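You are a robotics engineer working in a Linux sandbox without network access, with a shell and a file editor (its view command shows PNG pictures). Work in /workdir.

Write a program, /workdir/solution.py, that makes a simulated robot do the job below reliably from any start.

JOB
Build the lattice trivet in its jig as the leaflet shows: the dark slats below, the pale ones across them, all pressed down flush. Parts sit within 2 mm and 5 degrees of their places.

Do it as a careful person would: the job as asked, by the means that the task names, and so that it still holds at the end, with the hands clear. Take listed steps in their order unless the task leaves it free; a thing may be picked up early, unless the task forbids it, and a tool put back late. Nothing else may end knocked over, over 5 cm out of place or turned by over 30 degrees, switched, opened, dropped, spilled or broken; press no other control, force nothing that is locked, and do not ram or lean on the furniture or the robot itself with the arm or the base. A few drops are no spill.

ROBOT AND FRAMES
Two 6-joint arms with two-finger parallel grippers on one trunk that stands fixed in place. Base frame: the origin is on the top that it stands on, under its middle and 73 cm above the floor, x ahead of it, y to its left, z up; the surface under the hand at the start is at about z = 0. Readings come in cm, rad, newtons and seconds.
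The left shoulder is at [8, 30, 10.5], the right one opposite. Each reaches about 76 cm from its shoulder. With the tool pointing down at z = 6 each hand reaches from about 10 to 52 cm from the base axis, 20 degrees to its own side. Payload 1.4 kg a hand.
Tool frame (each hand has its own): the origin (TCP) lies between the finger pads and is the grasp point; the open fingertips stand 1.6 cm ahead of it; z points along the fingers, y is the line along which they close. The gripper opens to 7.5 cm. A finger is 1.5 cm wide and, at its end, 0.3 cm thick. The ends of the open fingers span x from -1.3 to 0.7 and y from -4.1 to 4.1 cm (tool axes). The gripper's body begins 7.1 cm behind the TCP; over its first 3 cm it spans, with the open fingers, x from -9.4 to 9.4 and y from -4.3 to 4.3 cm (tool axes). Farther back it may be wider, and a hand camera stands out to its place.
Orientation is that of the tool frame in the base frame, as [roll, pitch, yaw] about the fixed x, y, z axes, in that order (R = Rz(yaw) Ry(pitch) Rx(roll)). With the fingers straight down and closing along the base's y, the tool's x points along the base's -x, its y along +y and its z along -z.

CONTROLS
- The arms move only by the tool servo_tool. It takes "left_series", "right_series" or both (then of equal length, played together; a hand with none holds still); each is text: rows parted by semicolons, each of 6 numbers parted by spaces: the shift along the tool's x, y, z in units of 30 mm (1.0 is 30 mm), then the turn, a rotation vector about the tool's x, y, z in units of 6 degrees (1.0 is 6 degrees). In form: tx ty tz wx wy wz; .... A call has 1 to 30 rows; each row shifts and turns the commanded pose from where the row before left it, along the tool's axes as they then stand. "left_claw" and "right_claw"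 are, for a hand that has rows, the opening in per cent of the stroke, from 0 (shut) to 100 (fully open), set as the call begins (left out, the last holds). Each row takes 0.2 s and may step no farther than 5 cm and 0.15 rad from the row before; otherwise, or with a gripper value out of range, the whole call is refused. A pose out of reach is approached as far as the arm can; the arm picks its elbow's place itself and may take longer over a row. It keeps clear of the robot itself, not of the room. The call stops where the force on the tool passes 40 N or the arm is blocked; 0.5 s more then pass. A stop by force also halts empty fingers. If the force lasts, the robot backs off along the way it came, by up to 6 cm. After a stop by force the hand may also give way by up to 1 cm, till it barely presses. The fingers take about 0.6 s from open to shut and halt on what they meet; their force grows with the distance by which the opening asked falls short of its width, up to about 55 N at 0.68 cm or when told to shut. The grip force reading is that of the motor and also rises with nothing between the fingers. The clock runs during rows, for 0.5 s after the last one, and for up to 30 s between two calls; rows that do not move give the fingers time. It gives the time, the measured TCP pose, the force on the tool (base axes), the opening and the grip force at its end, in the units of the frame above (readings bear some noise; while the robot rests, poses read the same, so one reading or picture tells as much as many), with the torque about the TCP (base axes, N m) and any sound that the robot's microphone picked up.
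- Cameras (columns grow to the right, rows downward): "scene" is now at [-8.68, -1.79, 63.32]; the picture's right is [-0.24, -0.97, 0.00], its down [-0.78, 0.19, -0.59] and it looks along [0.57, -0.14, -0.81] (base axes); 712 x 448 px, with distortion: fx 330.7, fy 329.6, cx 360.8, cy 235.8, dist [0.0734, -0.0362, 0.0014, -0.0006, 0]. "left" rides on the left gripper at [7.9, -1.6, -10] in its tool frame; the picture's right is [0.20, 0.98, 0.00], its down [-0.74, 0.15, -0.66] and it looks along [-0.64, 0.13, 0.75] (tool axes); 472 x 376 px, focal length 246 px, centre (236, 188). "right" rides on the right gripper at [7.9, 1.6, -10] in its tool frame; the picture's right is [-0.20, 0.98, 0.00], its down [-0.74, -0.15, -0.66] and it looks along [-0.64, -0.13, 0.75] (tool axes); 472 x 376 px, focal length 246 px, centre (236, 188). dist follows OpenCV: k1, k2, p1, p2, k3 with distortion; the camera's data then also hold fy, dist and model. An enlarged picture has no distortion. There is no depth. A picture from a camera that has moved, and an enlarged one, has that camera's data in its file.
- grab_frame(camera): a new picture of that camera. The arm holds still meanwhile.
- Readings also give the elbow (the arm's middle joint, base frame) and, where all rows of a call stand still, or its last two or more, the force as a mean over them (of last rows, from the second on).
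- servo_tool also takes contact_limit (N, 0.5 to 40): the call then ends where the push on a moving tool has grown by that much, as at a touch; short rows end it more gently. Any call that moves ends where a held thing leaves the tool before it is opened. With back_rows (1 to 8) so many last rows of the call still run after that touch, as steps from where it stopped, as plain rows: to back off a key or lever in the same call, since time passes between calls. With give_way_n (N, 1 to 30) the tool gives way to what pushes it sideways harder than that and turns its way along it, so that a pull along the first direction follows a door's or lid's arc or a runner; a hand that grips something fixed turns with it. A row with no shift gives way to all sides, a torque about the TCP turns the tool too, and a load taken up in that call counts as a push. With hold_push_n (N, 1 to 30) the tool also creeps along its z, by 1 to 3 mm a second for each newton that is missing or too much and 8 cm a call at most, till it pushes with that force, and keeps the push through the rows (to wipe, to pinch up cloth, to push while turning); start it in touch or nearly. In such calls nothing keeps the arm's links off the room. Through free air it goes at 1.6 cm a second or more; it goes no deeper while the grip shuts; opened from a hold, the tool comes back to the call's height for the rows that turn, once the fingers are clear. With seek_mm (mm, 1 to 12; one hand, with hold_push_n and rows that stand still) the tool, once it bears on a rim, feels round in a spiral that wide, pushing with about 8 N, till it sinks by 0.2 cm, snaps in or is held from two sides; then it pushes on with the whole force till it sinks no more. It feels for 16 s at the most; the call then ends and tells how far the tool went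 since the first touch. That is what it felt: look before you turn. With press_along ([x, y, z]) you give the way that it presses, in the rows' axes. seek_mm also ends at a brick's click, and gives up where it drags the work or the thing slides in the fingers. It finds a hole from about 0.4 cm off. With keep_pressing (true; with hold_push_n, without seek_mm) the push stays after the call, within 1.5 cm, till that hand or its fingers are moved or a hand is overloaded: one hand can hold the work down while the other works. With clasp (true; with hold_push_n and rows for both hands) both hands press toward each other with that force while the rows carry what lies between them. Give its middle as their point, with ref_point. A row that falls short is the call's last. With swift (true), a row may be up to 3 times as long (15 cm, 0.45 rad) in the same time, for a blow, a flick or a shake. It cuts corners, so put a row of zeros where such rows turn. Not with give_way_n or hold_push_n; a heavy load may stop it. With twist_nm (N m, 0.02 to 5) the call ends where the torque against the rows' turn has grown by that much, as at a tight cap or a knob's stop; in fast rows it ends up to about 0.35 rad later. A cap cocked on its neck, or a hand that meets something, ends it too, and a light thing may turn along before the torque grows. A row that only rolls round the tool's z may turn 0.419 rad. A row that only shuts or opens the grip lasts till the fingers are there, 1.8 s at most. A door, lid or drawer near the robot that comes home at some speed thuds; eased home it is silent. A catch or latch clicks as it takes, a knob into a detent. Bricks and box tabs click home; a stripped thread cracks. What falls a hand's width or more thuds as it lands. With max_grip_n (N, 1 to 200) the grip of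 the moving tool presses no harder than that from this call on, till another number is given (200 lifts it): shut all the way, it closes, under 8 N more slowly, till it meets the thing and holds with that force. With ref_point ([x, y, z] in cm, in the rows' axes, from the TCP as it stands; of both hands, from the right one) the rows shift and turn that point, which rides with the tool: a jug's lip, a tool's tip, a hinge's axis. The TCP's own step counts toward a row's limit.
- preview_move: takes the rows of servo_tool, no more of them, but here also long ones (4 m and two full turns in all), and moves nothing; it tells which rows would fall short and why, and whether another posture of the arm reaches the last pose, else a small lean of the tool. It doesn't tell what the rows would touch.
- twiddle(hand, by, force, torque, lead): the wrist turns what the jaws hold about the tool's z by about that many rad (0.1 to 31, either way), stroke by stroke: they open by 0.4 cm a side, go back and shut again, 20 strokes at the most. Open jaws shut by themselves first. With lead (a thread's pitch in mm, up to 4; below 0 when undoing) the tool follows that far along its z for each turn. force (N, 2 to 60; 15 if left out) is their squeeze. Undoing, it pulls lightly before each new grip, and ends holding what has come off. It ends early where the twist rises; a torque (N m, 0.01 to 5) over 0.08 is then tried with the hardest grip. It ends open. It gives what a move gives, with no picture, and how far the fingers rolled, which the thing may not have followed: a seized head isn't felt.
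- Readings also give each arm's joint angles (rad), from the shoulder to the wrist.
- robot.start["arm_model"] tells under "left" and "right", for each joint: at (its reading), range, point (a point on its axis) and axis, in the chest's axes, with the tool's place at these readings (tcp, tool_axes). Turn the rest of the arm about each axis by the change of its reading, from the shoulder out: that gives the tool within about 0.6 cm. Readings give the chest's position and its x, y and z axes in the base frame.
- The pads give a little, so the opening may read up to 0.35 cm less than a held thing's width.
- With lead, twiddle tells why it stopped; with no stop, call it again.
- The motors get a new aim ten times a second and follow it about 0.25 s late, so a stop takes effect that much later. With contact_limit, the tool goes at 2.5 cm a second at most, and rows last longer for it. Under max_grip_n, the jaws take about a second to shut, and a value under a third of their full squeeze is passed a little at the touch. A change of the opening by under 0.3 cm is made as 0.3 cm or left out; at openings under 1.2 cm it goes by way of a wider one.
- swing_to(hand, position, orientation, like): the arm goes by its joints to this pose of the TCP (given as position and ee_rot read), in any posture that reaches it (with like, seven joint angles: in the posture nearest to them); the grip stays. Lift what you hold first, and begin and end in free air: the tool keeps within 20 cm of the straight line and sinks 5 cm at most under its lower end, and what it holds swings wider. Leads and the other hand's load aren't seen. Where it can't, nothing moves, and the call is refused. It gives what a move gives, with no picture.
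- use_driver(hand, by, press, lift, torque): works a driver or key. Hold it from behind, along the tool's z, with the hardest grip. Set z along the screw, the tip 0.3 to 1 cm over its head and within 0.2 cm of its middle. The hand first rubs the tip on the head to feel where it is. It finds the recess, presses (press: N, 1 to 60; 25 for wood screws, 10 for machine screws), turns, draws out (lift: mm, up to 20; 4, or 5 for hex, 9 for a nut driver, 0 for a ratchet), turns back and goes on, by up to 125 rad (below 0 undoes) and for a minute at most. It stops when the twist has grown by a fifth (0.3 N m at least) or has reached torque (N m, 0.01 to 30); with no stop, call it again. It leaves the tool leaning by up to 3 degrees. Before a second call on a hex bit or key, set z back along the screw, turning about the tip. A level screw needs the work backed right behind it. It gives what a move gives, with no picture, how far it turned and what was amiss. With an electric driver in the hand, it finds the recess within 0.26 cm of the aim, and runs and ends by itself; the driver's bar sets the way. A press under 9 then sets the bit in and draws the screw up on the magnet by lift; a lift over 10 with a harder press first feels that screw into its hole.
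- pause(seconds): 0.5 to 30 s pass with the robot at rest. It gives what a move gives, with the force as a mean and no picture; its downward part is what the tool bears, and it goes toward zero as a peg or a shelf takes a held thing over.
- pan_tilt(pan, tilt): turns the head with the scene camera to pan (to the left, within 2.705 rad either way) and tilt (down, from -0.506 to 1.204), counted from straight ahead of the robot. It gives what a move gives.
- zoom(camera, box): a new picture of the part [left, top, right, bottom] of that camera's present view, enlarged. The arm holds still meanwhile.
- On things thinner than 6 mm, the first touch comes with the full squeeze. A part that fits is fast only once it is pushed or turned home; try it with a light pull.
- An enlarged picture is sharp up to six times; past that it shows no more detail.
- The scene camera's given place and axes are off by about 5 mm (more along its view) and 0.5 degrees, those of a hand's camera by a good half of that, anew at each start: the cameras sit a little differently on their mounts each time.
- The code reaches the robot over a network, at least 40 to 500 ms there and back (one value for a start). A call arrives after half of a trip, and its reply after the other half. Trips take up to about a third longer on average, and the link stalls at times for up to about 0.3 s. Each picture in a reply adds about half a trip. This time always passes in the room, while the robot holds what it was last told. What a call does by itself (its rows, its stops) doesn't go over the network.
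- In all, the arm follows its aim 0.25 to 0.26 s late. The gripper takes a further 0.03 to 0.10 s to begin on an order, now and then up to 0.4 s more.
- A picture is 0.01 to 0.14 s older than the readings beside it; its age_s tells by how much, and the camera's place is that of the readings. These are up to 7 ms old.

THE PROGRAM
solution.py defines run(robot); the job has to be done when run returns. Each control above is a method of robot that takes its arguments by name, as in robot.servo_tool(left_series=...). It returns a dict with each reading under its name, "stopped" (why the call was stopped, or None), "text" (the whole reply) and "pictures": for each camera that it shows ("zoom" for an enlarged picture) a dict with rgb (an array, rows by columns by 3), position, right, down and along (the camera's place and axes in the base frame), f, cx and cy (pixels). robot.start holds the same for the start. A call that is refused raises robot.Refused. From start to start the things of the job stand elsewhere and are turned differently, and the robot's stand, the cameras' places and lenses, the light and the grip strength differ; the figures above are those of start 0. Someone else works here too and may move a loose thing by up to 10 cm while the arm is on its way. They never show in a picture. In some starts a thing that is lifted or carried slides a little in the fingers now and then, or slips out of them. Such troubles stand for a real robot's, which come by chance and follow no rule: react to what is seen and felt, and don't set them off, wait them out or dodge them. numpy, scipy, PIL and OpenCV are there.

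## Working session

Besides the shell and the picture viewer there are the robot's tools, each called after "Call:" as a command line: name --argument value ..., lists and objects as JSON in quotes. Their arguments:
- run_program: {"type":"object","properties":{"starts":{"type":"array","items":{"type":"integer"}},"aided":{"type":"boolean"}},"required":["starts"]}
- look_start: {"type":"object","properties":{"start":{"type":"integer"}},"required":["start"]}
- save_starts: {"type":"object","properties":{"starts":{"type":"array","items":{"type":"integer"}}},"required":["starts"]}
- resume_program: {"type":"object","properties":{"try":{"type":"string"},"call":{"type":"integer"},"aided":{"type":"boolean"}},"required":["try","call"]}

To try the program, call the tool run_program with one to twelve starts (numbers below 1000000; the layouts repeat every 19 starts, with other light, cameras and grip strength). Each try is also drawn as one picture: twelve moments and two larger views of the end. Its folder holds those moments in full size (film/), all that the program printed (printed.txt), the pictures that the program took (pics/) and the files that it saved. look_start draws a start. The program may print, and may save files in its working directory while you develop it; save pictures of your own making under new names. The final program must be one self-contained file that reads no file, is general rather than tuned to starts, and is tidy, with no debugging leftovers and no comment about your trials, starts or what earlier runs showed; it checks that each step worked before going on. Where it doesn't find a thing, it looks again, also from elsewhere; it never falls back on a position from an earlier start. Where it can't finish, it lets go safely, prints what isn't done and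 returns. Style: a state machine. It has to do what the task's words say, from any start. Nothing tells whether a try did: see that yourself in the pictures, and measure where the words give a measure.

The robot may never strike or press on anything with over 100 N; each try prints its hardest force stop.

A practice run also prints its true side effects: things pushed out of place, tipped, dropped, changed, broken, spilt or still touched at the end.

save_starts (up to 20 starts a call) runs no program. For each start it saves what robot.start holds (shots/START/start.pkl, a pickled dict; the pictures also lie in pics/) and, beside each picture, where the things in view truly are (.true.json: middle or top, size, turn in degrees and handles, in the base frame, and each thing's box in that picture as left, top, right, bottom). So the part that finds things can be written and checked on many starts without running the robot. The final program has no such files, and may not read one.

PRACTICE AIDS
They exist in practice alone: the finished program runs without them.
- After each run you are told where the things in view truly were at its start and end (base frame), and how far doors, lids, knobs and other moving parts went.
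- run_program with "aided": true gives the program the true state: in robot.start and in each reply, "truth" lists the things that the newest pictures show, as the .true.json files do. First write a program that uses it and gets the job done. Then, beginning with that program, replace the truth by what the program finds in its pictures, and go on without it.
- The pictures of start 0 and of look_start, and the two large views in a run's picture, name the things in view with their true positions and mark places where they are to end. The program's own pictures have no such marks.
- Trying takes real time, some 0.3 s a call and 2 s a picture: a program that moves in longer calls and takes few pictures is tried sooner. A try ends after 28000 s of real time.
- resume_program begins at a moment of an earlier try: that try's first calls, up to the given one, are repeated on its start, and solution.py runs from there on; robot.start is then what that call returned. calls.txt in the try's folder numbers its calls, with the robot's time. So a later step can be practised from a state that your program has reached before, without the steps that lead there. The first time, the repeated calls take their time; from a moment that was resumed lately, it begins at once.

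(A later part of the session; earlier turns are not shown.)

```bash
cd /workdir; ls; cat build.sh; wc -l src/*; cat src/10_geometry.py src/20_vision.py
```

```text
__pycache__
build.sh
exp
pics
runs
shots
solution.py
src
start0
tmp
#!/bin/bash
cd /workdir
if [ "$1" = final ]; then cat src/[0-8]*.py | grep -v '  #D$' > solution.py; else cat src/*.py $1 > solution.py; fi
python -m py_compile solution.py && wc -l solution.py
  198 src/10_geometry.py
  197 src/20_vision.py
  318 src/30_survey.py
  321 src/40_arm.py
  223 src/50_plan.py
  493 src/60_job.py
   23 src/90_rec.py
 1773 total
"""Builds the lattice trivet in its jig.

Lengths are in cm, angles in rad and poses are 4 x 4 matrices. The head camera
finds the jig and the slats, each arm is calibrated against the jig with its
hand camera, and a state machine (class Job) then sets one slat after another.
"""
import contextlib
import itertools
from collections import namedtuple

import cv2
import numpy as np
from scipy.optimize import least_squares
from scipy.spatial.transform import Rotation

# ------------------------------------------------------------------ geometry

EX, EY, EZ = np.eye(3)
DEG = np.pi / 180


def rot(axis, angle):
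    """Rotation matrix about the axis 'x', 'y' or 'z'."""
    c, s = np.cos(angle), np.sin(angle)
    i, j = {'x': (1, 2), 'y': (2, 0), 'z': (0, 1)}[axis]
    R = np.eye(3)
    R[i, i], R[i, j], R[j, i], R[j, j] = c, -s, s, c
    return R


def pose(position=(0, 0, 0), R=None):
    T = np.eye(4)
    T[:3, 3] = position
    if R is not None:
        T[:3, :3] = R
    return T


def turn(axis, angle):
    return pose(R=rot(axis, angle))


HALF_TURN = turn('z', np.pi)


def inv(T):
    return pose(-T[:3, :3].T @ T[:3, 3], T[:3, :3].T)


def apply(T, points):
    return np.asarray(points) @ T[:3, :3].T + T[:3, 3]


def from_vector(d):
    """Pose from a shift and a rotation vector."""
    return pose(d[:3], cv2.Rodrigues(np.array(d[3:], float))[0])


def to_vector(T):
    return np.r_[T[:3, 3], Rotation.from_matrix(T[:3, :3]).as_rotvec()]


def unit(v):
    return v / np.maximum(np.linalg.norm(v, axis=-1, keepdims=True), 1e-9)


def heading(T):
    return np.arctan2(T[1, 0], T[0, 0])


def levelled(T, z):
    return pose([T[0, 3], T[1, 3], z], rot('z', heading(T)))


def box_distance(points, boxes):
    """Signed distance of each point from the nearest of the boxes (low, high corner)."""
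    q = np.maximum(boxes[:, 0] - points[:, None], points[:, None] - boxes[:, 1])
    return (np.linalg.norm(np.maximum(q, 0), axis=2) + np.minimum(q.max(2), 0)).min(1)


def crosses(starts, ends, boxes):
    """Whether each segment passes through one of the boxes."""
    way = (ends - starts)[:, None] + 1e-9
    a, b = (boxes[:, 0] - starts[:, None]) / way, (boxes[:, 1] - starts[:, None]) / way
    enter, leave = np.minimum(a, b).max(2), np.maximum(a, b).min(2)
    return ((enter < leave) & (leave > 0) & (enter < 1)).any(1)


# -------------------------------------------------------------------- models

THICK, HIGH, NOTCH, PITCH = 1.2, 2.2, 1.3, 4.0
JIG_TOP, GROOVE_DEPTH, BOARD_TOP = 3.9, 0.5, 0.9


class Shape:
    """A rigid thing: points on its edges, to find it, and boxes that fill it.

    An edge is given by its ends, the normals of its two faces and its bevel.
    A bevel has two borders; the points of an edge stand for them by turns.
    """

    def __init__(self, look, edges, boxes, spacing=0.4):
        rows = []
        for p, q, face_a, face_b, bevel in edges:
            p, q = np.array(p, float), np.array(q, float)
            length = np.linalg.norm(q - p)
            count = max(4 if abs(p[1] - q[1]) == THICK else 1, round((length - 0.3) / spacing))
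            for k in range(count):
                point = p + (0.15 + (k + 0.5) / count * (length - 0.3)) * unit(q - p)
                rows.append(np.r_[point, unit(q - p), face_a, face_b, bevel, k % 2])
        self.look, self.edges, self.boxes = look, np.array(rows), np.array(boxes, float)


class Slat(Shape):
    """A kind of slat. Its x runs along it; its z points up in the finished trivet."""

    def __init__(self, name, look, length, notches):
        self.name, self.length = name, length
        self.notches = (np.arange(notches) - (notches - 1) / 2) * PITCH
        up = 1 if look == 'dark' else -1
        cuts = np.r_[-length / 2, (self.notches[:, None] + [-NOTCH / 2, NOTCH / 2]).ravel(), length / 2]
        profile = [(cuts[0], -1)]
        for i in range(len(cuts) - 1):
            profile += [(cuts[i], 1 - i % 2), (cuts[i + 1], 1 - i % 2)]
        profile = np.array([(x, 0, z * up * HIGH / 2) for x, z in profile + [(cuts[-1], -1)]])
        ahead = np.roll(profile, -1, 0)
        normals = up * np.cross(unit(ahead - profile), EY)
        edges = []
        for p, q, normal, before in zip(profile, ahead, normals, np.roll(normals, 1, 0)):
            for side in (-EY, EY):
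                edges.append((p + side * THICK / 2, q + side * THICK / 2, normal, side, 0.08))
            if p[2]:
                edges.append((p - EY * THICK / 2, p + EY * THICK / 2, normal, before, 0.12))
        spans = [(cuts[0], cuts[-1], -up)] + [(a, b, up) for a, b in cuts.reshape(-1, 2)]
        boxes = [[(a, -THICK / 2, min(0, z * HIGH / 2)), (b, THICK / 2, max(0, z * HIGH / 2))] for a, b, z in spans]
        super().__init__(look, edges, boxes)
        self.upper_part = Shape(look, [e for e in edges if e[0][2] + e[1][2] > -HIGH / 2 - 0.1], boxes)


LONG_DARK = Slat('long dark slat', 'dark', 21.0, 5)
SHORT_DARK = Slat('short dark slat', 'dark', 13.5, 3)
LONG_PALE = Slat('long pale slat', 'pale', 17.5, 4)
SHORT_PALE = Slat('short pale slat', 'pale', 9.5, 2)


class Slot:
    """The place of a slat in the jig's frame, and the leaflet's step that fills it.

    A slat that is a little off its place is caught at the height 'catch' above it.
    """

    def __init__(self, step, kind, place):
        self.step, self.kind, self.pose = step, kind, place
        self.catch = GROOVE_DEPTH if kind.look == 'dark' else HIGH / 2


SEAT = HIGH / 2 - GROOVE_DEPTH
SLOTS = ([Slot(step, kind, pose([0, v, SEAT]))
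          for step, kind, v in ((1, LONG_DARK, -2), (1, LONG_DARK, 2), (2, SHORT_DARK, -6), (2, SHORT_DARK, 6))]
         + [Slot(step, kind, pose([u, 0, SEAT], rot('z', np.pi / 2)))
            for step, kind, u in ((3, LONG_PALE, 0), (4, LONG_PALE, -4), (4, LONG_PALE, 4),
                                  (5, SHORT_PALE, -8), (5, SHORT_PALE, 8))])


def rim(x, y, half_x, half_y, outward=1):
    """The four upper edges of a block (outward = 1) or of a pocket (-1)."""
    corners = np.array([(x + i * half_x, y + j * half_y, 0) for i, j in ((1, -1), (1, 1), (-1, 1), (-1, -1))])
    return [(p, q, EZ, outward * np.cross(unit(q - p), EZ), 0) for p, q in zip(corners, np.roll(corners, -1, 0))]


def make_jig():
    """The jig; its origin is the middle of its top and its x runs along the dark slats."""
    grooves = np.array([(0, s.pose[1, 3], s.kind.length / 2 + 0.05, 0.65) if s.kind.look == 'dark'
                        else (s.pose[0, 3], 0, 0.8, s.kind.length / 2 + 0.25) for s in SLOTS])
    edges = rim(0, 0, 13, 10.5) + [e for groove in grooves for e in rim(*groove, outward=-1)]
    jig = Shape('jig', edges, [[(-13, -10.5, -JIG_TOP), (13, 10.5, 0)]], spacing=0.5)
    near = (abs(jig.edges[:, None, :2] - grooves[:, :2]) < grooves[:, 2:] + 0.15).all(2)
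    jig.edges = jig.edges[near.sum(1) < 2]
    return jig


JIG = make_jig()
BOARD = Shape('board', rim(0, 0, 12.5, 15.5), [[(-12.5, -15.5, -BOARD_TOP), (12.5, 15.5, 0)]], spacing=0.8)
LEAFLET = Shape('leaflet', rim(6, 0, 6, 21)[1:], [[(0, -21, -1), (31, 21, 0)]], spacing=0.8)
LEAFLET_SLOPE = 62 * DEG

Thing = namedtuple('Thing', 'shape pose')


def without(things, thing):
    return [other for other in things if other is not thing]


def assembly(slots, jig=np.eye(4)):
    """The jig with the slats that sit in these slots."""
    return [Thing(JIG, jig)] + [Thing(slot.kind, jig @ slot.pose) for slot in slots]


# -------------------------------------------------------------------- vision

Fit = namedtuple('Fit', 'pose quality count')
Outline = namedtuple('Outline', 'points pixels inward cues weights')
EDGE_SHIFT = 0.5


def colour_cues(rgb):
    """Brightness, redness and blueness: their differences do not depend on the exposure."""
    logs = np.log(np.maximum(rgb, 0) + 6)
    return logs @ np.float32([[0.2, 3, -1], [0.8, -4.8, 0], [0, 1.8, 1]])


class View:
    """A picture with its camera's pose, in which things are fitted by their edges."""

    def __init__(self, picture, camera):
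        self.rgb = picture['rgb'].astype(np.float32)
        self.focal = picture['f']
        self.centre = np.array([picture['cx'], picture['cy']]) - 0.5
        self.camera = camera
        self.hidden = np.zeros(self.rgb.shape[:2], np.uint8)
        self.blurs, self.fields = {}, {}

    def project(self, points, T=np.eye(4)):
        X = apply(inv(self.camera) @ T, points)
        return X[..., :2] / np.maximum(X[..., 2:], 0.5) * self.focal + self.centre

    def on_plane(self, pixels, z):
        rays = np.c_[(pixels - self.centre) / self.focal, np.ones(len(pixels))] @ self.camera[:3, :3].T
        return self.camera[:3, 3] + rays * ((z - self.camera[2, 3]) / rays[:, 2:])

    def shows(self, pixels):
        size = np.array(self.hidden.shape[::-1])
        ij = np.clip(pixels, 0, size - 1).astype(int)
        return ((pixels > 3) & (pixels < size - 4)).all(-1) & (self.hidden[ij[..., 1], ij[..., 0]] == 0)

    def hide(self, points, margin=3):
        """Leaves out of all fits what lies behind the hull of these points."""
        hull = cv2.convexHull(np.clip(self.project(points), -5000, 5000).round().astype(np.int32))
        cv2.fillConvexPoly(self.hidden, hull, 1)
        cv2.polylines(self.hidden, [hull], True, 1, 2 * margin)
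        self.fields = {}

    def blurred(self, sigma):
        if sigma not in self.blurs:
            self.blurs[sigma] = cv2.GaussianBlur(self.rgb, (0, 0), sigma)
        return self.blurs[sigma]

    def field(self, sigma):
        """Smoothed directions in which the three colour cues rise."""
        if sigma not in self.fields:
            cues = colour_cues(self.blurred(1.3))
            gx, gy = (cv2.Sobel(cues, cv2.CV_32F, *d, scale=1 / 8) for d in ((1, 0), (0, 1)))
            power = gx * gx + gy * gy
            gain = np.sqrt(power) / (power + np.float32([0.03, 0.07, 0.03]) ** 2)
            gain[self.hidden > 0] = 0
            self.fields[sigma] = [cv2.GaussianBlur(g * gain, (0, 0), sigma) for g in (gx, gy)]
        return self.fields[sigma]

    def outline(self, shape, T, others=()):
        """The visible edge points of a thing, and how the colour should change across each.

        A list of things in place of the shape is taken as one rigid whole.
        """
        if isinstance(shape, list):
            parts = [Thing(part.shape, T @ part.pose) for part in shape]
            lines = [self.outline(*part, without(parts, part) + list(others)) for part in parts]
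            lines = [line._replace(points=apply(part.pose, line.points)) for line, part in zip(lines, shape)]
            return Outline(*map(np.concatenate, zip(*lines)))
        point, along, face_a, face_b, bevel, border = np.split(shape.edges, [3, 6, 9, 12, 13], 1)
        eye = apply(inv(T), self.camera[:3, 3])
        ray = unit(eye - point)
        front_a, front_b = (ray * face_a).sum(1) > 0, (ray * face_b).sum(1) > 0
        crease = front_a & front_b
        up_a, up_b = face_a @ T[2, :3], face_b @ T[2, :3]
        first = np.where(crease, up_a >= up_b, front_a)[:, None]
        face, other = np.where(first, face_a, face_b), np.where(first, face_b, face_a)
        across = unit(np.cross(along, ray))
        lean = abs((across * face).sum(1)) - abs((across * other).sum(1))
        share = np.where(crease, border[:, 0] if shape.look == 'pale' else 0.5, lean < 0)[:, None]
        point = point - bevel * (share * face + (1 - share) * other)
        pixels = self.project(point, T)
        keep = (front_a | front_b) & self.shows(pixels)
        inner = shape.boxes + [[0.1], [-0.1]]
        keep &= ~crosses(point, eye, inner)
        for thing in others:
            M = inv(thing.pose) @ T
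            keep &= ~crosses(apply(M, point + 0.3 * ray), apply(M, eye), thing.shape.boxes + [[-0.1], [0.1]])
        point, pixels, face, other, along, ray = (a[keep] for a in (point, pixels, face, other, along, ray))
        tangent = unit(self.project(point + 0.01 * along, T) - pixels)
        inward = np.c_[-tangent[:, 1], tangent[:, 0]]
        inward *= np.sign((inward * (self.project(point - 0.01 * other, T) - pixels)).sum(1))[:, None]
        top = face @ T[2, :3] > 0.7
        free = ~crease[keep] & ~crosses(point, point - 30 * ray, inner)
        cues, weights = np.zeros((len(point), 3), np.float32), np.ones(len(point))
        if shape.look == 'dark':
            cues[free, 1], cues[top & ~free, 0] = 1, 1
            weights[~free] = 0.4
        elif shape.look == 'pale':
            cues[top, 0] = 1
            weights[~top] = 0.5
        else:
            cues[:] = {'jig': (1, 0, 0), 'leaflet': (1, 0, 0), 'board': (0, 0, 1), 'finger': (-1, 0, 0)}[shape.look]
        return Outline(point, pixels, inward, cues, weights)

    def edges_near(self, line, radius):
        """For each outline point, the offset of the likeliest edge in the picture and its merit."""
        sigma = 0.7 if radius < 5 else 1.4
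        step, span = 0.7 * sigma, 4
        count = int(2.5 * radius / step) + span
        offsets = np.arange(-count, count + 1) * step
        xy = (line.pixels[:, None] + offsets[:, None] * line.inward[:, None]).astype(np.float32)
        rgb = cv2.remap(self.blurred(sigma), xy, None, cv2.INTER_CUBIC, borderMode=cv2.BORDER_REPLICATE)
        cues = colour_cues(rgb)
        change = cues[:, 2 * span:] - cues[:, :-2 * span]
        contrast = np.where(line.cues.any(1)[:, None], (change * line.cues[:, None]).sum(2), abs(change).max(2))
        contrast = np.maximum(contrast, 0) ** 2
        slope = np.linalg.norm(rgb[:, 2:] - rgb[:, :-2], axis=2)[:, span - 2:2 - span]
        a, b, c = slope[:, :-2], slope[:, 1:-1], slope[:, 2:]
        merit = ((b >= a) & (b > c)) * contrast / (contrast + 0.12 ** 2) * b / (b + 5)
        found = offsets[span:-span] + step * 0.5 * (a - c) / np.minimum(a - 2 * b + c, -1e-6)
        best = np.arange(len(rgb)), (merit * np.exp(-0.5 * (found / radius) ** 2)).argmax(1)
        return found[best] * (merit[best] > 0), merit[best]

    def jacobian(self, line, T):
        """How far the outline points move across their edges with a small motion of the thing."""
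        M = inv(self.camera) @ T
        X = apply(M, line.points)
        g = np.c_[line.inward, -(line.inward * X[:, :2]).sum(1) / X[:, 2]] * self.focal / X[:, 2:] @ M[:3, :3]
        return np.c_[g, np.cross(line.points, g)]

    def search(self, shape, guesses, shifts, others=(), sigma=2.5, keep=3):
        """The best few of the guessed poses, each tried with all the shifts (base frame)."""
        gx, gy = self.field(sigma)
        found = []
        for T in guesses:
            line = self.outline(shape, T, others)
            signed = line.cues.any(1).sum() >= 10
            use = line.cues.any(1) | ~signed
            if use.sum() < 10:
                continue
            pixels = self.project(apply(T, line.points[use]) + shifts[:, None]).astype(np.float32)
            normals = (line.inward * line.weights[:, None])[use].T.astype(np.float32)[..., None]
            rise = sum(cv2.remap(g, pixels, None, cv2.INTER_NEAREST) * n for g, n in zip((gx, gy), normals))
            score = (rise * line.cues[use]).sum((1, 2)) if signed else abs(rise).max(2).sum(1)
            for _ in range(keep):
                k = score.argmax()
                found.append((score[k] / np.sqrt(use.sum()), pose(shifts[k]) @ T))
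                score[np.linalg.norm(shifts - shifts[k], axis=1) < 0.8] = -np.inf
        return [T for _, T in sorted(found, key=lambda f: -f[0])[:keep]]

    def refine(self, shape, T, spread, others=(), radii=(6, 4, 3, 2, 1.5, 1), prior=None):
        """Fits a thing's pose; spread tells how far it may lie from the prior, in its own axes.

        Blur shifts all edges of one sort alike; these shifts are fitted along with the pose.
        """
        prior = T if prior is None else prior
        stiffness = np.diag(1 / np.square(np.r_[spread, [EDGE_SHIFT] * 4]))
        for radius in radii:
            line = self.outline(shape, T, others)
            if len(line.points) < 10:
                return Fit(T, 0, 0)
            offsets, merit = self.edges_near(line, radius)
            J = np.c_[self.jacobian(line, T), line.cues, ~line.cues.any(1)]
            pull, d = np.r_[to_vector(inv(T) @ prior), np.zeros(4)], np.zeros(10)
            for _ in range(5):
                w = line.weights * merit / (1 + (2 * (offsets - J @ d) / radius) ** 2) ** 2
                d = np.linalg.solve(J.T @ (J * w[:, None]) + stiffness, J.T @ (w * offsets) + stiffness @ pull)
            T = T @ from_vector(d[:6])
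        match = merit * np.exp(-0.5 * (offsets - J @ d) ** 2)
        return Fit(T, np.average(match, weights=line.weights), line.weights.sum())

    def across_view(self, reach, step):
        """A grid of shifts at right angles to the line of sight."""
        return grid(self.camera[:3, 0], reach, self.camera[:3, 1], reach, step)


def grid(axis_a, reach_a, axis_b, reach_b, step):
    a, b = np.meshgrid(*(np.arange(-(r // step), r // step + 1) * step for r in (reach_a, reach_b)))
    return a.reshape(-1, 1) * axis_a + b.reshape(-1, 1) * axis_b


def best_fit(fits):
    return max(fits, key=lambda fit: fit.quality * np.sqrt(fit.count), default=Fit(None, 0, 0))


def simplest_fit(*groups):
    """The best fit of the first group, unless one of a later, bolder group is clearly better."""
    return max(((fit.quality - 0.04 * k, fit) for k, fits in enumerate(groups) for fit in fits), key=lambda f: f[0])[1]


def camera_pose(picture):
    U, _, V = np.linalg.svd(np.c_[picture['right'], picture['down'], picture['along']])
    return pose(picture['position'], U @ V)
```

```bash
cd /workdir; cat src/30_survey.py
```

```text
# ------------------------------------------------------- finding the things

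CELL = 0.25
AREA = (6, 70, -66, 70)
ROLLS = np.arange(4) * np.pi / 2
BAR_LEVEL = 2.5
GOOD_JIG, GOOD_HELD, GOOD_SLAT, SURE_SLAT = 0.4, 0.35, 0.45, 0.65


def stitch(tiles, camera, focal=900):
    """One view from several enlargements of the same camera, with their exposures matched."""
    spans = np.array([(np.array([(0, 0), t['rgb'].shape[1::-1]]) - (t['cx'], t['cy'])) * focal / t['f'] for t in tiles])
    low, size = spans[:, 0].min(0), np.ptp(spans.reshape(-1, 2), axis=0).astype(int)
    total, weight = np.zeros((size[1], size[0], 3), np.float32), np.zeros((size[1], size[0]), np.float32)
    for tile, span in zip(tiles, spans):
        scale = focal / tile['f']
        warp = np.c_[np.eye(2) * scale, span[0] - low + (scale - 1) / 2]
        rgb = cv2.warpAffine(tile['rgb'].astype(np.float32), warp, size, flags=cv2.INTER_CUBIC)
        fade = np.outer(*(np.clip(np.minimum(np.arange(n), np.arange(n)[::-1]) - 3, 0, 40) for n in tile['rgb'].shape[:2]))
        share = cv2.warpAffine(fade.astype(np.float32), warp, size)
        both = (share > 1) & (weight > 1)
        if both.any():
            rgb *= np.median((total[both].sum(1) / weight[both] + 1) / (rgb[both].sum(1) + 1))
        total += rgb * share[..., None]
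        weight += share
    view = View({'rgb': total / np.maximum(weight, 1e-3)[..., None], 'f': focal, 'cx': -low[0], 'cy': -low[1]}, camera)
    view.hidden = cv2.dilate((weight < 1).astype(np.uint8), np.ones((7, 7)))
    return view


def from_above(view, z):
    """Colour cues of the work area as if seen from above, with the mask of what the view shows."""
    x, y = np.meshgrid(np.arange(*AREA[:2], CELL), np.arange(*AREA[2:], CELL))
    pixels = view.project(np.dstack([x, y, np.full_like(x, z)])).astype(np.float32)
    return colour_cues(cv2.remap(view.blurred(0.7), pixels, None, cv2.INTER_LINEAR)), view.shows(pixels)


def cell_place(column, row, z):
    return np.array([AREA[0] + column * CELL, AREA[2] + row * CELL, z])


def colour_at(view, points):
    pixels = view.project(points)
    column, row = pixels[view.shows(pixels)].round().astype(int).T
    return np.median(colour_cues(view.blurred(0.7)[row, column]), axis=0) if len(row) else np.full(3, np.nan)


def jig_colour(view, jig):
    line = view.outline(JIG, jig)
    rim_points = line.points[(abs(line.points[:, :2]) > (12.9, 10.4)).any(1)]
    return colour_at(view, apply(jig, rim_points * 0.94))


def fit_jig(view, guess, reach, turns=(0,), seated=(), others=(), spread=(2, 2, 2, 0.1, 0.1, 0.1), keep=4):
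    """Fits the jig, together with the slats that sit in it, near a guessed pose."""
    whole = assembly(seated)
    guesses = view.search(whole, [guess @ turn('z', a) for a in turns], view.across_view(reach, 0.25), others, keep=keep)
    return best_fit(view.refine(whole, T, spread, others, radii=(8, 6, 4, 3, 2, 1.5, 1, 1)) for T in guesses)


def best_of_aliases(view, fit, seated=(), others=()):
    """The jig's pattern also fits a pitch off: this tries the neighbouring poses as well."""
    guesses = [] if fit.pose is None else [fit.pose @ pose(way * PITCH) for way in (EX, -EX, EY, -EY)]
    return best_fit([fit] + [fit_jig(view, T, 1, seated=seated, others=others, keep=1) for T in guesses])


def find_jig(view, seated=(), last=None):
    """The jig is the one large yellowish thing in the work area."""
    cues, shown = from_above(view, JIG_TOP)
    cues -= np.median(cues[shown], axis=0)
    yellow = shown & (cues[..., 2] < -0.12) & (cues[..., 1] < 0.15)
    mass = cv2.GaussianBlur(yellow.astype(np.float32), (0, 0), 6 / CELL)
    fit = fit_jig(view, pose(cell_place(*cv2.minMaxLoc(mass)[3], JIG_TOP)), 6, np.arange(0, 180, 4) * DEG, seated)
    unmoved = [] if last is None else [fit_jig(view, last, 1, seated=seated, keep=1)]
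    return best_fit([best_of_aliases(view, fit, seated)] + unmoved)


def find_boards(view, jig):
    cues, shown = from_above(view, BOARD_TOP)
    blue = shown & (cues[..., 2] > jig_colour(view, jig)[2] + 0.5)
    blue = cv2.morphologyEx(blue.astype(np.uint8), cv2.MORPH_OPEN, np.ones((3, 3)))
    mass = cv2.GaussianBlur(blue.astype(np.float32), (0, 0), 8 / CELL)
    boards, others = [], [Thing(JIG, jig)]
    for _ in range(3):
        cell = cv2.minMaxLoc(mass)[3]
        cv2.circle(mass, cell, int(22 / CELL), 0, -1)
        guesses = [pose(cell_place(*cell, BOARD_TOP), rot('z', a)) for a in np.arange(0, 180, 3) * DEG]
        fit = best_fit(view.refine(BOARD, T, [2, 2, 0.02, 0.002, 0.002, 0.1], others)
                       for T in view.search(BOARD, guesses, grid(EX, 7, EY, 7, 0.4), others))
        if fit.quality > 0.4 and all(np.linalg.norm(fit.pose[:3, 3] - b.pose[:3, 3]) > 20 for b in boards):
            boards.append(fit)
    return [Thing(BOARD, fit.pose) for fit in sorted(boards, key=lambda f: -f.quality * f.count)[:2]]


def find_leaflet(view, jig):
    guesses = [pose([60, jig[1, 3], 0], rot('z', a) @ rot('y', -LEAFLET_SLOPE)) for a in np.arange(-8, 9, 2) * DEG]
    fit = best_fit(view.refine(LEAFLET, T, [1, 1, 1, 0.05, 0.05, 0.05])
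                   for T in view.search(LEAFLET, guesses, grid(EX, 18, EY, 12, 0.4), [Thing(JIG, jig)]))
    return [Thing(LEAFLET, fit.pose)] if fit.quality > 0.3 else []


def ground_under(points, things):
    """Height of what lies at each of the points: the table or one of the things."""
    z = np.zeros(len(points))
    for thing in things:
        M = inv(thing.pose)
        start, down = apply(M, points * [1, 1, 0])[:, None], M[:3, 2] + 1e-9
        a, b = (thing.shape.boxes[:, 0] - start) / down, (thing.shape.boxes[:, 1] - start) / down
        bottom, top = np.minimum(a, b).max(2), np.maximum(a, b).min(2)
        z = np.maximum(z, np.where(bottom < top, top, 0).max(1))
    return z


def rest_poses(kind, centre, yaw, roll, things):
    """How a slat may come to rest on the things: level, or tipped over an edge."""
    s = np.linspace(-kind.length / 2, kind.length / 2, 41)
    z = ground_under(centre + s[:, None] * rot('z', yaw)[:, 0], things)
    slopes = np.tan(np.r_[0, np.arange(-35, 35.1, 0.5) * DEG])
    heights = (z - slopes[:, None] * s).max(1)
    picks = {np.argmin(heights + slopes * off + 1e-6 * abs(slopes)) for off in (-0.7, 0.7)}
    half = (HIGH if abs(np.cos(roll)) > 0.5 else THICK) / 2
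    return [pose([*centre[:2], heights[k] + half], rot('z', yaw) @ rot('y', -np.arctan(slopes[k])) @ rot('x', roll))
            for k in picks]


def slat_map(cues, look, reference):
    """High where the colour is that of a slat; the reference is the jig's colour in the same camera."""
    light, red, blue = np.moveaxis(cues - reference, -1, 0)
    if look == 'dark':
        return np.clip(red, 0, 0.6) - 0.3 * np.maximum(abs(blue + 0.2) - 0.4, 0)
    return light - np.maximum(red - 0.05, 0) - 1.5 * np.maximum(abs(blue - 0.35) - 0.15, 0)


def bar_scores(view, kind, reference):
    """For each cell of the work area, how much it looks like the middle of such a slat, and at which heading."""
    cues, shown = from_above(view, BAR_LEVEL)
    image = slat_map(cues, kind.look, reference).astype(np.float32)
    half, side, size = round(kind.length / 2 / CELL), round(2.2 / CELL), int(np.hypot(*image.shape))
    best, angles = np.zeros(image.shape, np.float32), np.zeros(image.shape)
    image[~shown] = np.median(image[shown]) if shown.any() else 0
    ground = cv2.medianBlur(np.clip(image * 80 + 160, 0, 255).astype(np.uint8), 49) / np.float32(80) - 2
    image = np.maximum(image, ground)
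    for angle in range(0, 180, 3):
        warp = cv2.getRotationMatrix2D((image.shape[1] / 2, image.shape[0] / 2), angle, 1)
        warp[:, 2] += (size - np.array(image.shape[::-1])) / 2
        strip = cv2.blur(cv2.warpAffine(image, warp, (size, size), borderMode=cv2.BORDER_REPLICATE), (9, 4))
        ridge = strip - np.maximum(np.roll(strip, side, 0), np.roll(strip, -side, 0))
        ridge /= abs(ridge) + 0.4
        beyond = np.maximum(np.roll(ridge, half + 6, 1), np.roll(ridge, -half - 6, 1))
        score = cv2.blur(ridge, (2 * half - 3, 1)) - 0.15 * np.maximum(beyond, 0)
        score = cv2.warpAffine(score, warp, image.shape[::-1], flags=cv2.WARP_INVERSE_MAP | cv2.INTER_LINEAR)
        angles[score > best] = angle * DEG
        best = np.maximum(best, score)
    return best * shown, angles


def strike_out(scores, view, slat):
    ends = view.on_plane(view.project(np.outer([-0.5, 0.5], EX * slat.shape.length), slat.pose), BAR_LEVEL)
    cells = ((ends[:, :2] - AREA[::2]) / CELL).round().astype(int)
    cv2.line(scores, *map(tuple, cells.tolist()), 0, round(3.4 / CELL))


def has_slat_colour(view, kind, T, reference):
    teeth = kind.boxes[1:, :, 0].mean(1)[:, None] + np.linspace(-0.6, 0.6, 5)
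    points = apply(T, teeth.reshape(-1, 1) * EX) + EZ * (abs(T[2, 1]) * THICK + abs(T[2, 2]) * HIGH) / 2
    light, red, blue = colour_at(view, points) - reference
    return red > 0.25 and blue > -0.7 if kind.look == 'dark' else red < 0.15 and 0.1 < blue < 0.75 and light > -0.5


def fit_bar(view, kind, place, yaw, things):
    """The best fit of a slat, in any of its four attitudes, to a bar seen at this place."""
    guesses, fits = [], []
    for level in (0, BOARD_TOP, JIG_TOP, JIG_TOP + SEAT + HIGH / 2):
        for roll in ROLLS:
            half = (HIGH if abs(np.cos(roll)) > 0.5 else THICK) / 2
            centre = view.on_plane(view.project(place[None]), level + half * (1 if kind.look == 'dark' else 1.8))[0]
            guesses += [(roll, T) for T in rest_poses(kind, centre, yaw, roll, things) if abs(T[2, 3] - half - level) < 1.2]
    way = rot('z', yaw)
    shifts = grid(way[:, 0], 2.4, way[:, 1], 1.2, 0.2)
    for roll in ROLLS:
        tried = [T @ pose(R=T[:3, :3].T @ rot('z', a * DEG) @ T[:3, :3])
                 for r, T in guesses if r == roll for a in (-6, -3, 0, 3, 6)]
        for T in view.search(kind, tried, shifts, things, sigma=1.8, keep=2):
            fits.append((view.refine(kind, T, rest_spread(T, 0.4, 0.05), things, radii=(3, 2, 1.5)), roll))
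    settled = []
    for fit, roll in sorted(fits, key=lambda f: -f[0].quality * np.sqrt(f[0].count))[:3]:
        pixel = view.project(fit.pose[None, :3, 3])
        for dz in (-0.6, 0, 0.6):
            centre = view.on_plane(pixel, fit.pose[2, 3] + dz)[0]
            for T in rest_poses(kind, centre, heading(fit.pose), roll, things):
                T[:3, 3] = view.on_plane(pixel, T[2, 3])[0]
                if not any(abs(T - S).max() < 0.01 for S in settled):
                    settled.append(T)
    settled += [T @ turn('x', a * DEG) for T in settled if abs(T[2, 0]) > 0.01 for a in (-12, 12)]
    return best_fit(view.refine(kind, T, rest_spread(T, 0.08, 0.01), things, radii=(4, 3, 2, 1.5, 1)) for T in settled)


def rest_spread(T, height, tilt):
    """The spread for fitting a slat that is free to slide and turn, but hardly to rise or tilt."""
    roll = 0.1 if abs(T[2, 0]) > 0.01 else tilt
    return [1, 1, height, roll, tilt, 0.1] if abs(T[2, 2]) > 0.7 else [1, height, 1, roll, 0.1, tilt]


def overlap(a, b):
    """The share of slat a that runs along slat b."""
    s = np.linspace(-0.5, 0.5, 21)[:, None] * a.shape.length * EX
    return (box_distance(apply(inv(b.pose) @ a.pose, s), b.shape.boxes) < 0.8).mean()


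def find_slats(view, wanted, reference, things):
    """Finds the wanted slats (a list of kinds, the long ones first) besides the known things."""
    fits, known = [], [t for t in things if isinstance(t.shape, Slat)]
    for thing in things:
        if thing.shape is LEAFLET:
            view.hide(apply(thing.pose, [(0, -21, 0), (0, 21, 0), (31, 21, 0), (31, -21, 0)]))
    for kind in dict.fromkeys(wanted):
        scores, angles = bar_scores(view, kind, reference)
        for slat in known + [slat for fit, slat in fits if fit.quality > SURE_SLAT]:
            strike_out(scores, view, slat)
        for _ in range(wanted.count(kind) + 6):
            sure = sum(slat.shape is kind and fit.quality > SURE_SLAT for fit, slat in fits)
            if scores.max() < 0.06 or sure >= wanted.count(kind):
                break
            cell = cv2.minMaxLoc(scores)[3]
            place, yaw = cell_place(*cell, BAR_LEVEL), angles[cell[::-1]]
            cv2.ellipse(scores, cell, (round(4 / CELL), round(1.5 / CELL)), yaw / DEG, 0, 360, 0, -1)
            fit = fit_bar(view, kind, place, yaw, things)
            if fit.quality > GOOD_SLAT and has_slat_colour(view, kind, fit.pose, reference):
                slat = Thing(kind, fit.pose)
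                if all(overlap(slat, other) < 0.4 or fit.quality > f.quality for f, other in fits):
                    fits = [(f, o) for f, o in fits if o.shape is not kind or overlap(slat, o) < 0.4] + [(fit, slat)]
                if fit.quality > SURE_SLAT:
                    strike_out(scores, view, slat)
    found = []
    for _, slat in sorted(fits, key=lambda f: -f[0].quality * f[0].count ** 0.3):
        spare = wanted.count(slat.shape) - sum(t.shape is slat.shape for t in found)
        if spare and all(overlap(slat, t) < 0.4 for t in found + known):
            found.append(slat)
    return found


def fit_lying(view, slat, things):
    """Fits a slat near the place where it was last seen to lie."""
    kind, T = slat
    guesses = [pose(T[:3, 3], rot('z', a * DEG) @ T[:3, :3]) for a in (-3, 0, 3)]
    guesses = view.search(kind, guesses, grid(T[:3, 0], 10, rot('z', heading(T)) @ EY, 1.5, 0.15), things, keep=4)
    guesses += [G @ pose(EX * step) for G in [T] + guesses[:1] for step in (-0.8, 0, 0.8)]
    return best_fit(view.refine(kind, G, rest_spread(G, 0.3, 0.03), things) for G in guesses)


def fit_held(view, slat, tool):
    """Fits the slat in a hand: it may have slid and turned between the pads, but stays parallel to them."""
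    kind, T = slat
    axes = abs(T[:3, :3].T @ tool[:3, :3])
    firm, free = (np.r_[axes @ [0.5, 0.05, depth], axes @ [0.01, pitch, 0.008]] for depth, pitch in ((0.05, 0.004), (0.6, 0.08)))
    slid = view.search(kind, [T], grid(T[:3, 0], kind.length / 2, EZ, 0, 0.1))
    turned = [tool @ turn('y', a * DEG) @ inv(tool) @ T for a in range(-24, 25, 6)]
    turned = view.search(kind, turned, grid(tool[:3, 0], 4.5, tool[:3, 2], 1.2, 0.15))

    def fits(guesses, spread):
        return [view.refine(kind, G @ pose(EX * step), spread) for G in guesses for step in (-0.25, 0, 0.25)]

    return simplest_fit(fits([T], firm), fits(slid, firm), fits(turned, free))


def fit_slot(view, slot, jig, others):
    """Fits a slat by its upper edges: either it sits in its slot, or it is caught higher up."""
    shape, T = slot.kind.upper_part, jig @ slot.pose
    raised = view.search(shape, [T], grid(T[:3, 0], 0.4, EZ, 1, 0.1) + (0.7 + slot.catch) * EZ, others)
    return simplest_fit(*([view.refine(shape, G, [play, play, 0.4, 0.02, 0.02, 0.01], others, radii=(4, 3, 2, 1.5, 1))
                           for G in guesses] for guesses, play in (([T], 0.04), (raised, 0.1))))


def end_offsets(kind, T, place):
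    """How far the ends of a slat at T lie from those of one at the place: along, across and above."""
    ends = np.outer([-0.5, 0.5], EX * kind.length)
    return apply(inv(place) @ T, ends) - ends


def is_seated(fit, slot, jig):
    if fit.quality < GOOD_SLAT:
        return False
    offsets = end_offsets(slot.kind, fit.pose, jig @ slot.pose)
    return abs(offsets[:, :2]).max() < 0.3 and offsets[:, 2].mean() < 0.22 and offsets[:, 2].max() < 0.4


class Head:
    """The scene camera; its pose is corrected once, by the jig standing level on the table."""

    PANS = (0.05, 0.45, -0.35)

    def __init__(self, robot):
        self.robot, self.correction = robot, None

    def look(self, pan):
        """A sharp view of the work area, put together from enlargements."""
        self.robot.pan_tilt(pan=pan, tilt=0.97)
        picture = self.robot.grab_frame(camera='scene')['pictures']['scene']
        whole, tiles = View(picture, camera_pose(picture)), []
        for xs, ys in itertools.product(((8, 36), (32, 62)), ((-62, -18), (-22, 24), (20, 66))):
            pixels = whole.project(list(itertools.product(xs, ys, (0, 5))))
            box = np.clip([pixels.min(0), pixels.max(0)], 0, whole.hidden.shape[::-1]).astype(int)
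            if np.ptp(box, axis=0).min() > 40:
                tiles.append(self.robot.zoom(camera='scene', box=box.ravel().tolist())['pictures']['zoom'])
        return stitch(tiles, camera_pose(tiles[0]) @ (pose() if self.correction is None else self.correction))

    def level(self, view, seen, last):
        """Returns the jig's pose, given how it was seen and where it last stood, and corrects the view by it."""
        if last is None:
            true = levelled(seen, JIG_TOP)
            self.correction = inv(view.camera) @ true @ inv(seen) @ view.camera
        else:
            seen = seen if seen[:3, 0] @ last[:3, 0] > 0 else seen @ HALF_TURN
            true = levelled(pose(view.on_plane(view.project(seen[None, :3, 3]), JIG_TOP)[0], seen[:3, :3]), JIG_TOP)
            if np.linalg.norm(to_vector(inv(last) @ true) * [1, 1, 1, 30, 30, 30]) < 0.7:
                true = last
        view.camera = true @ inv(seen) @ view.camera
        return true
```

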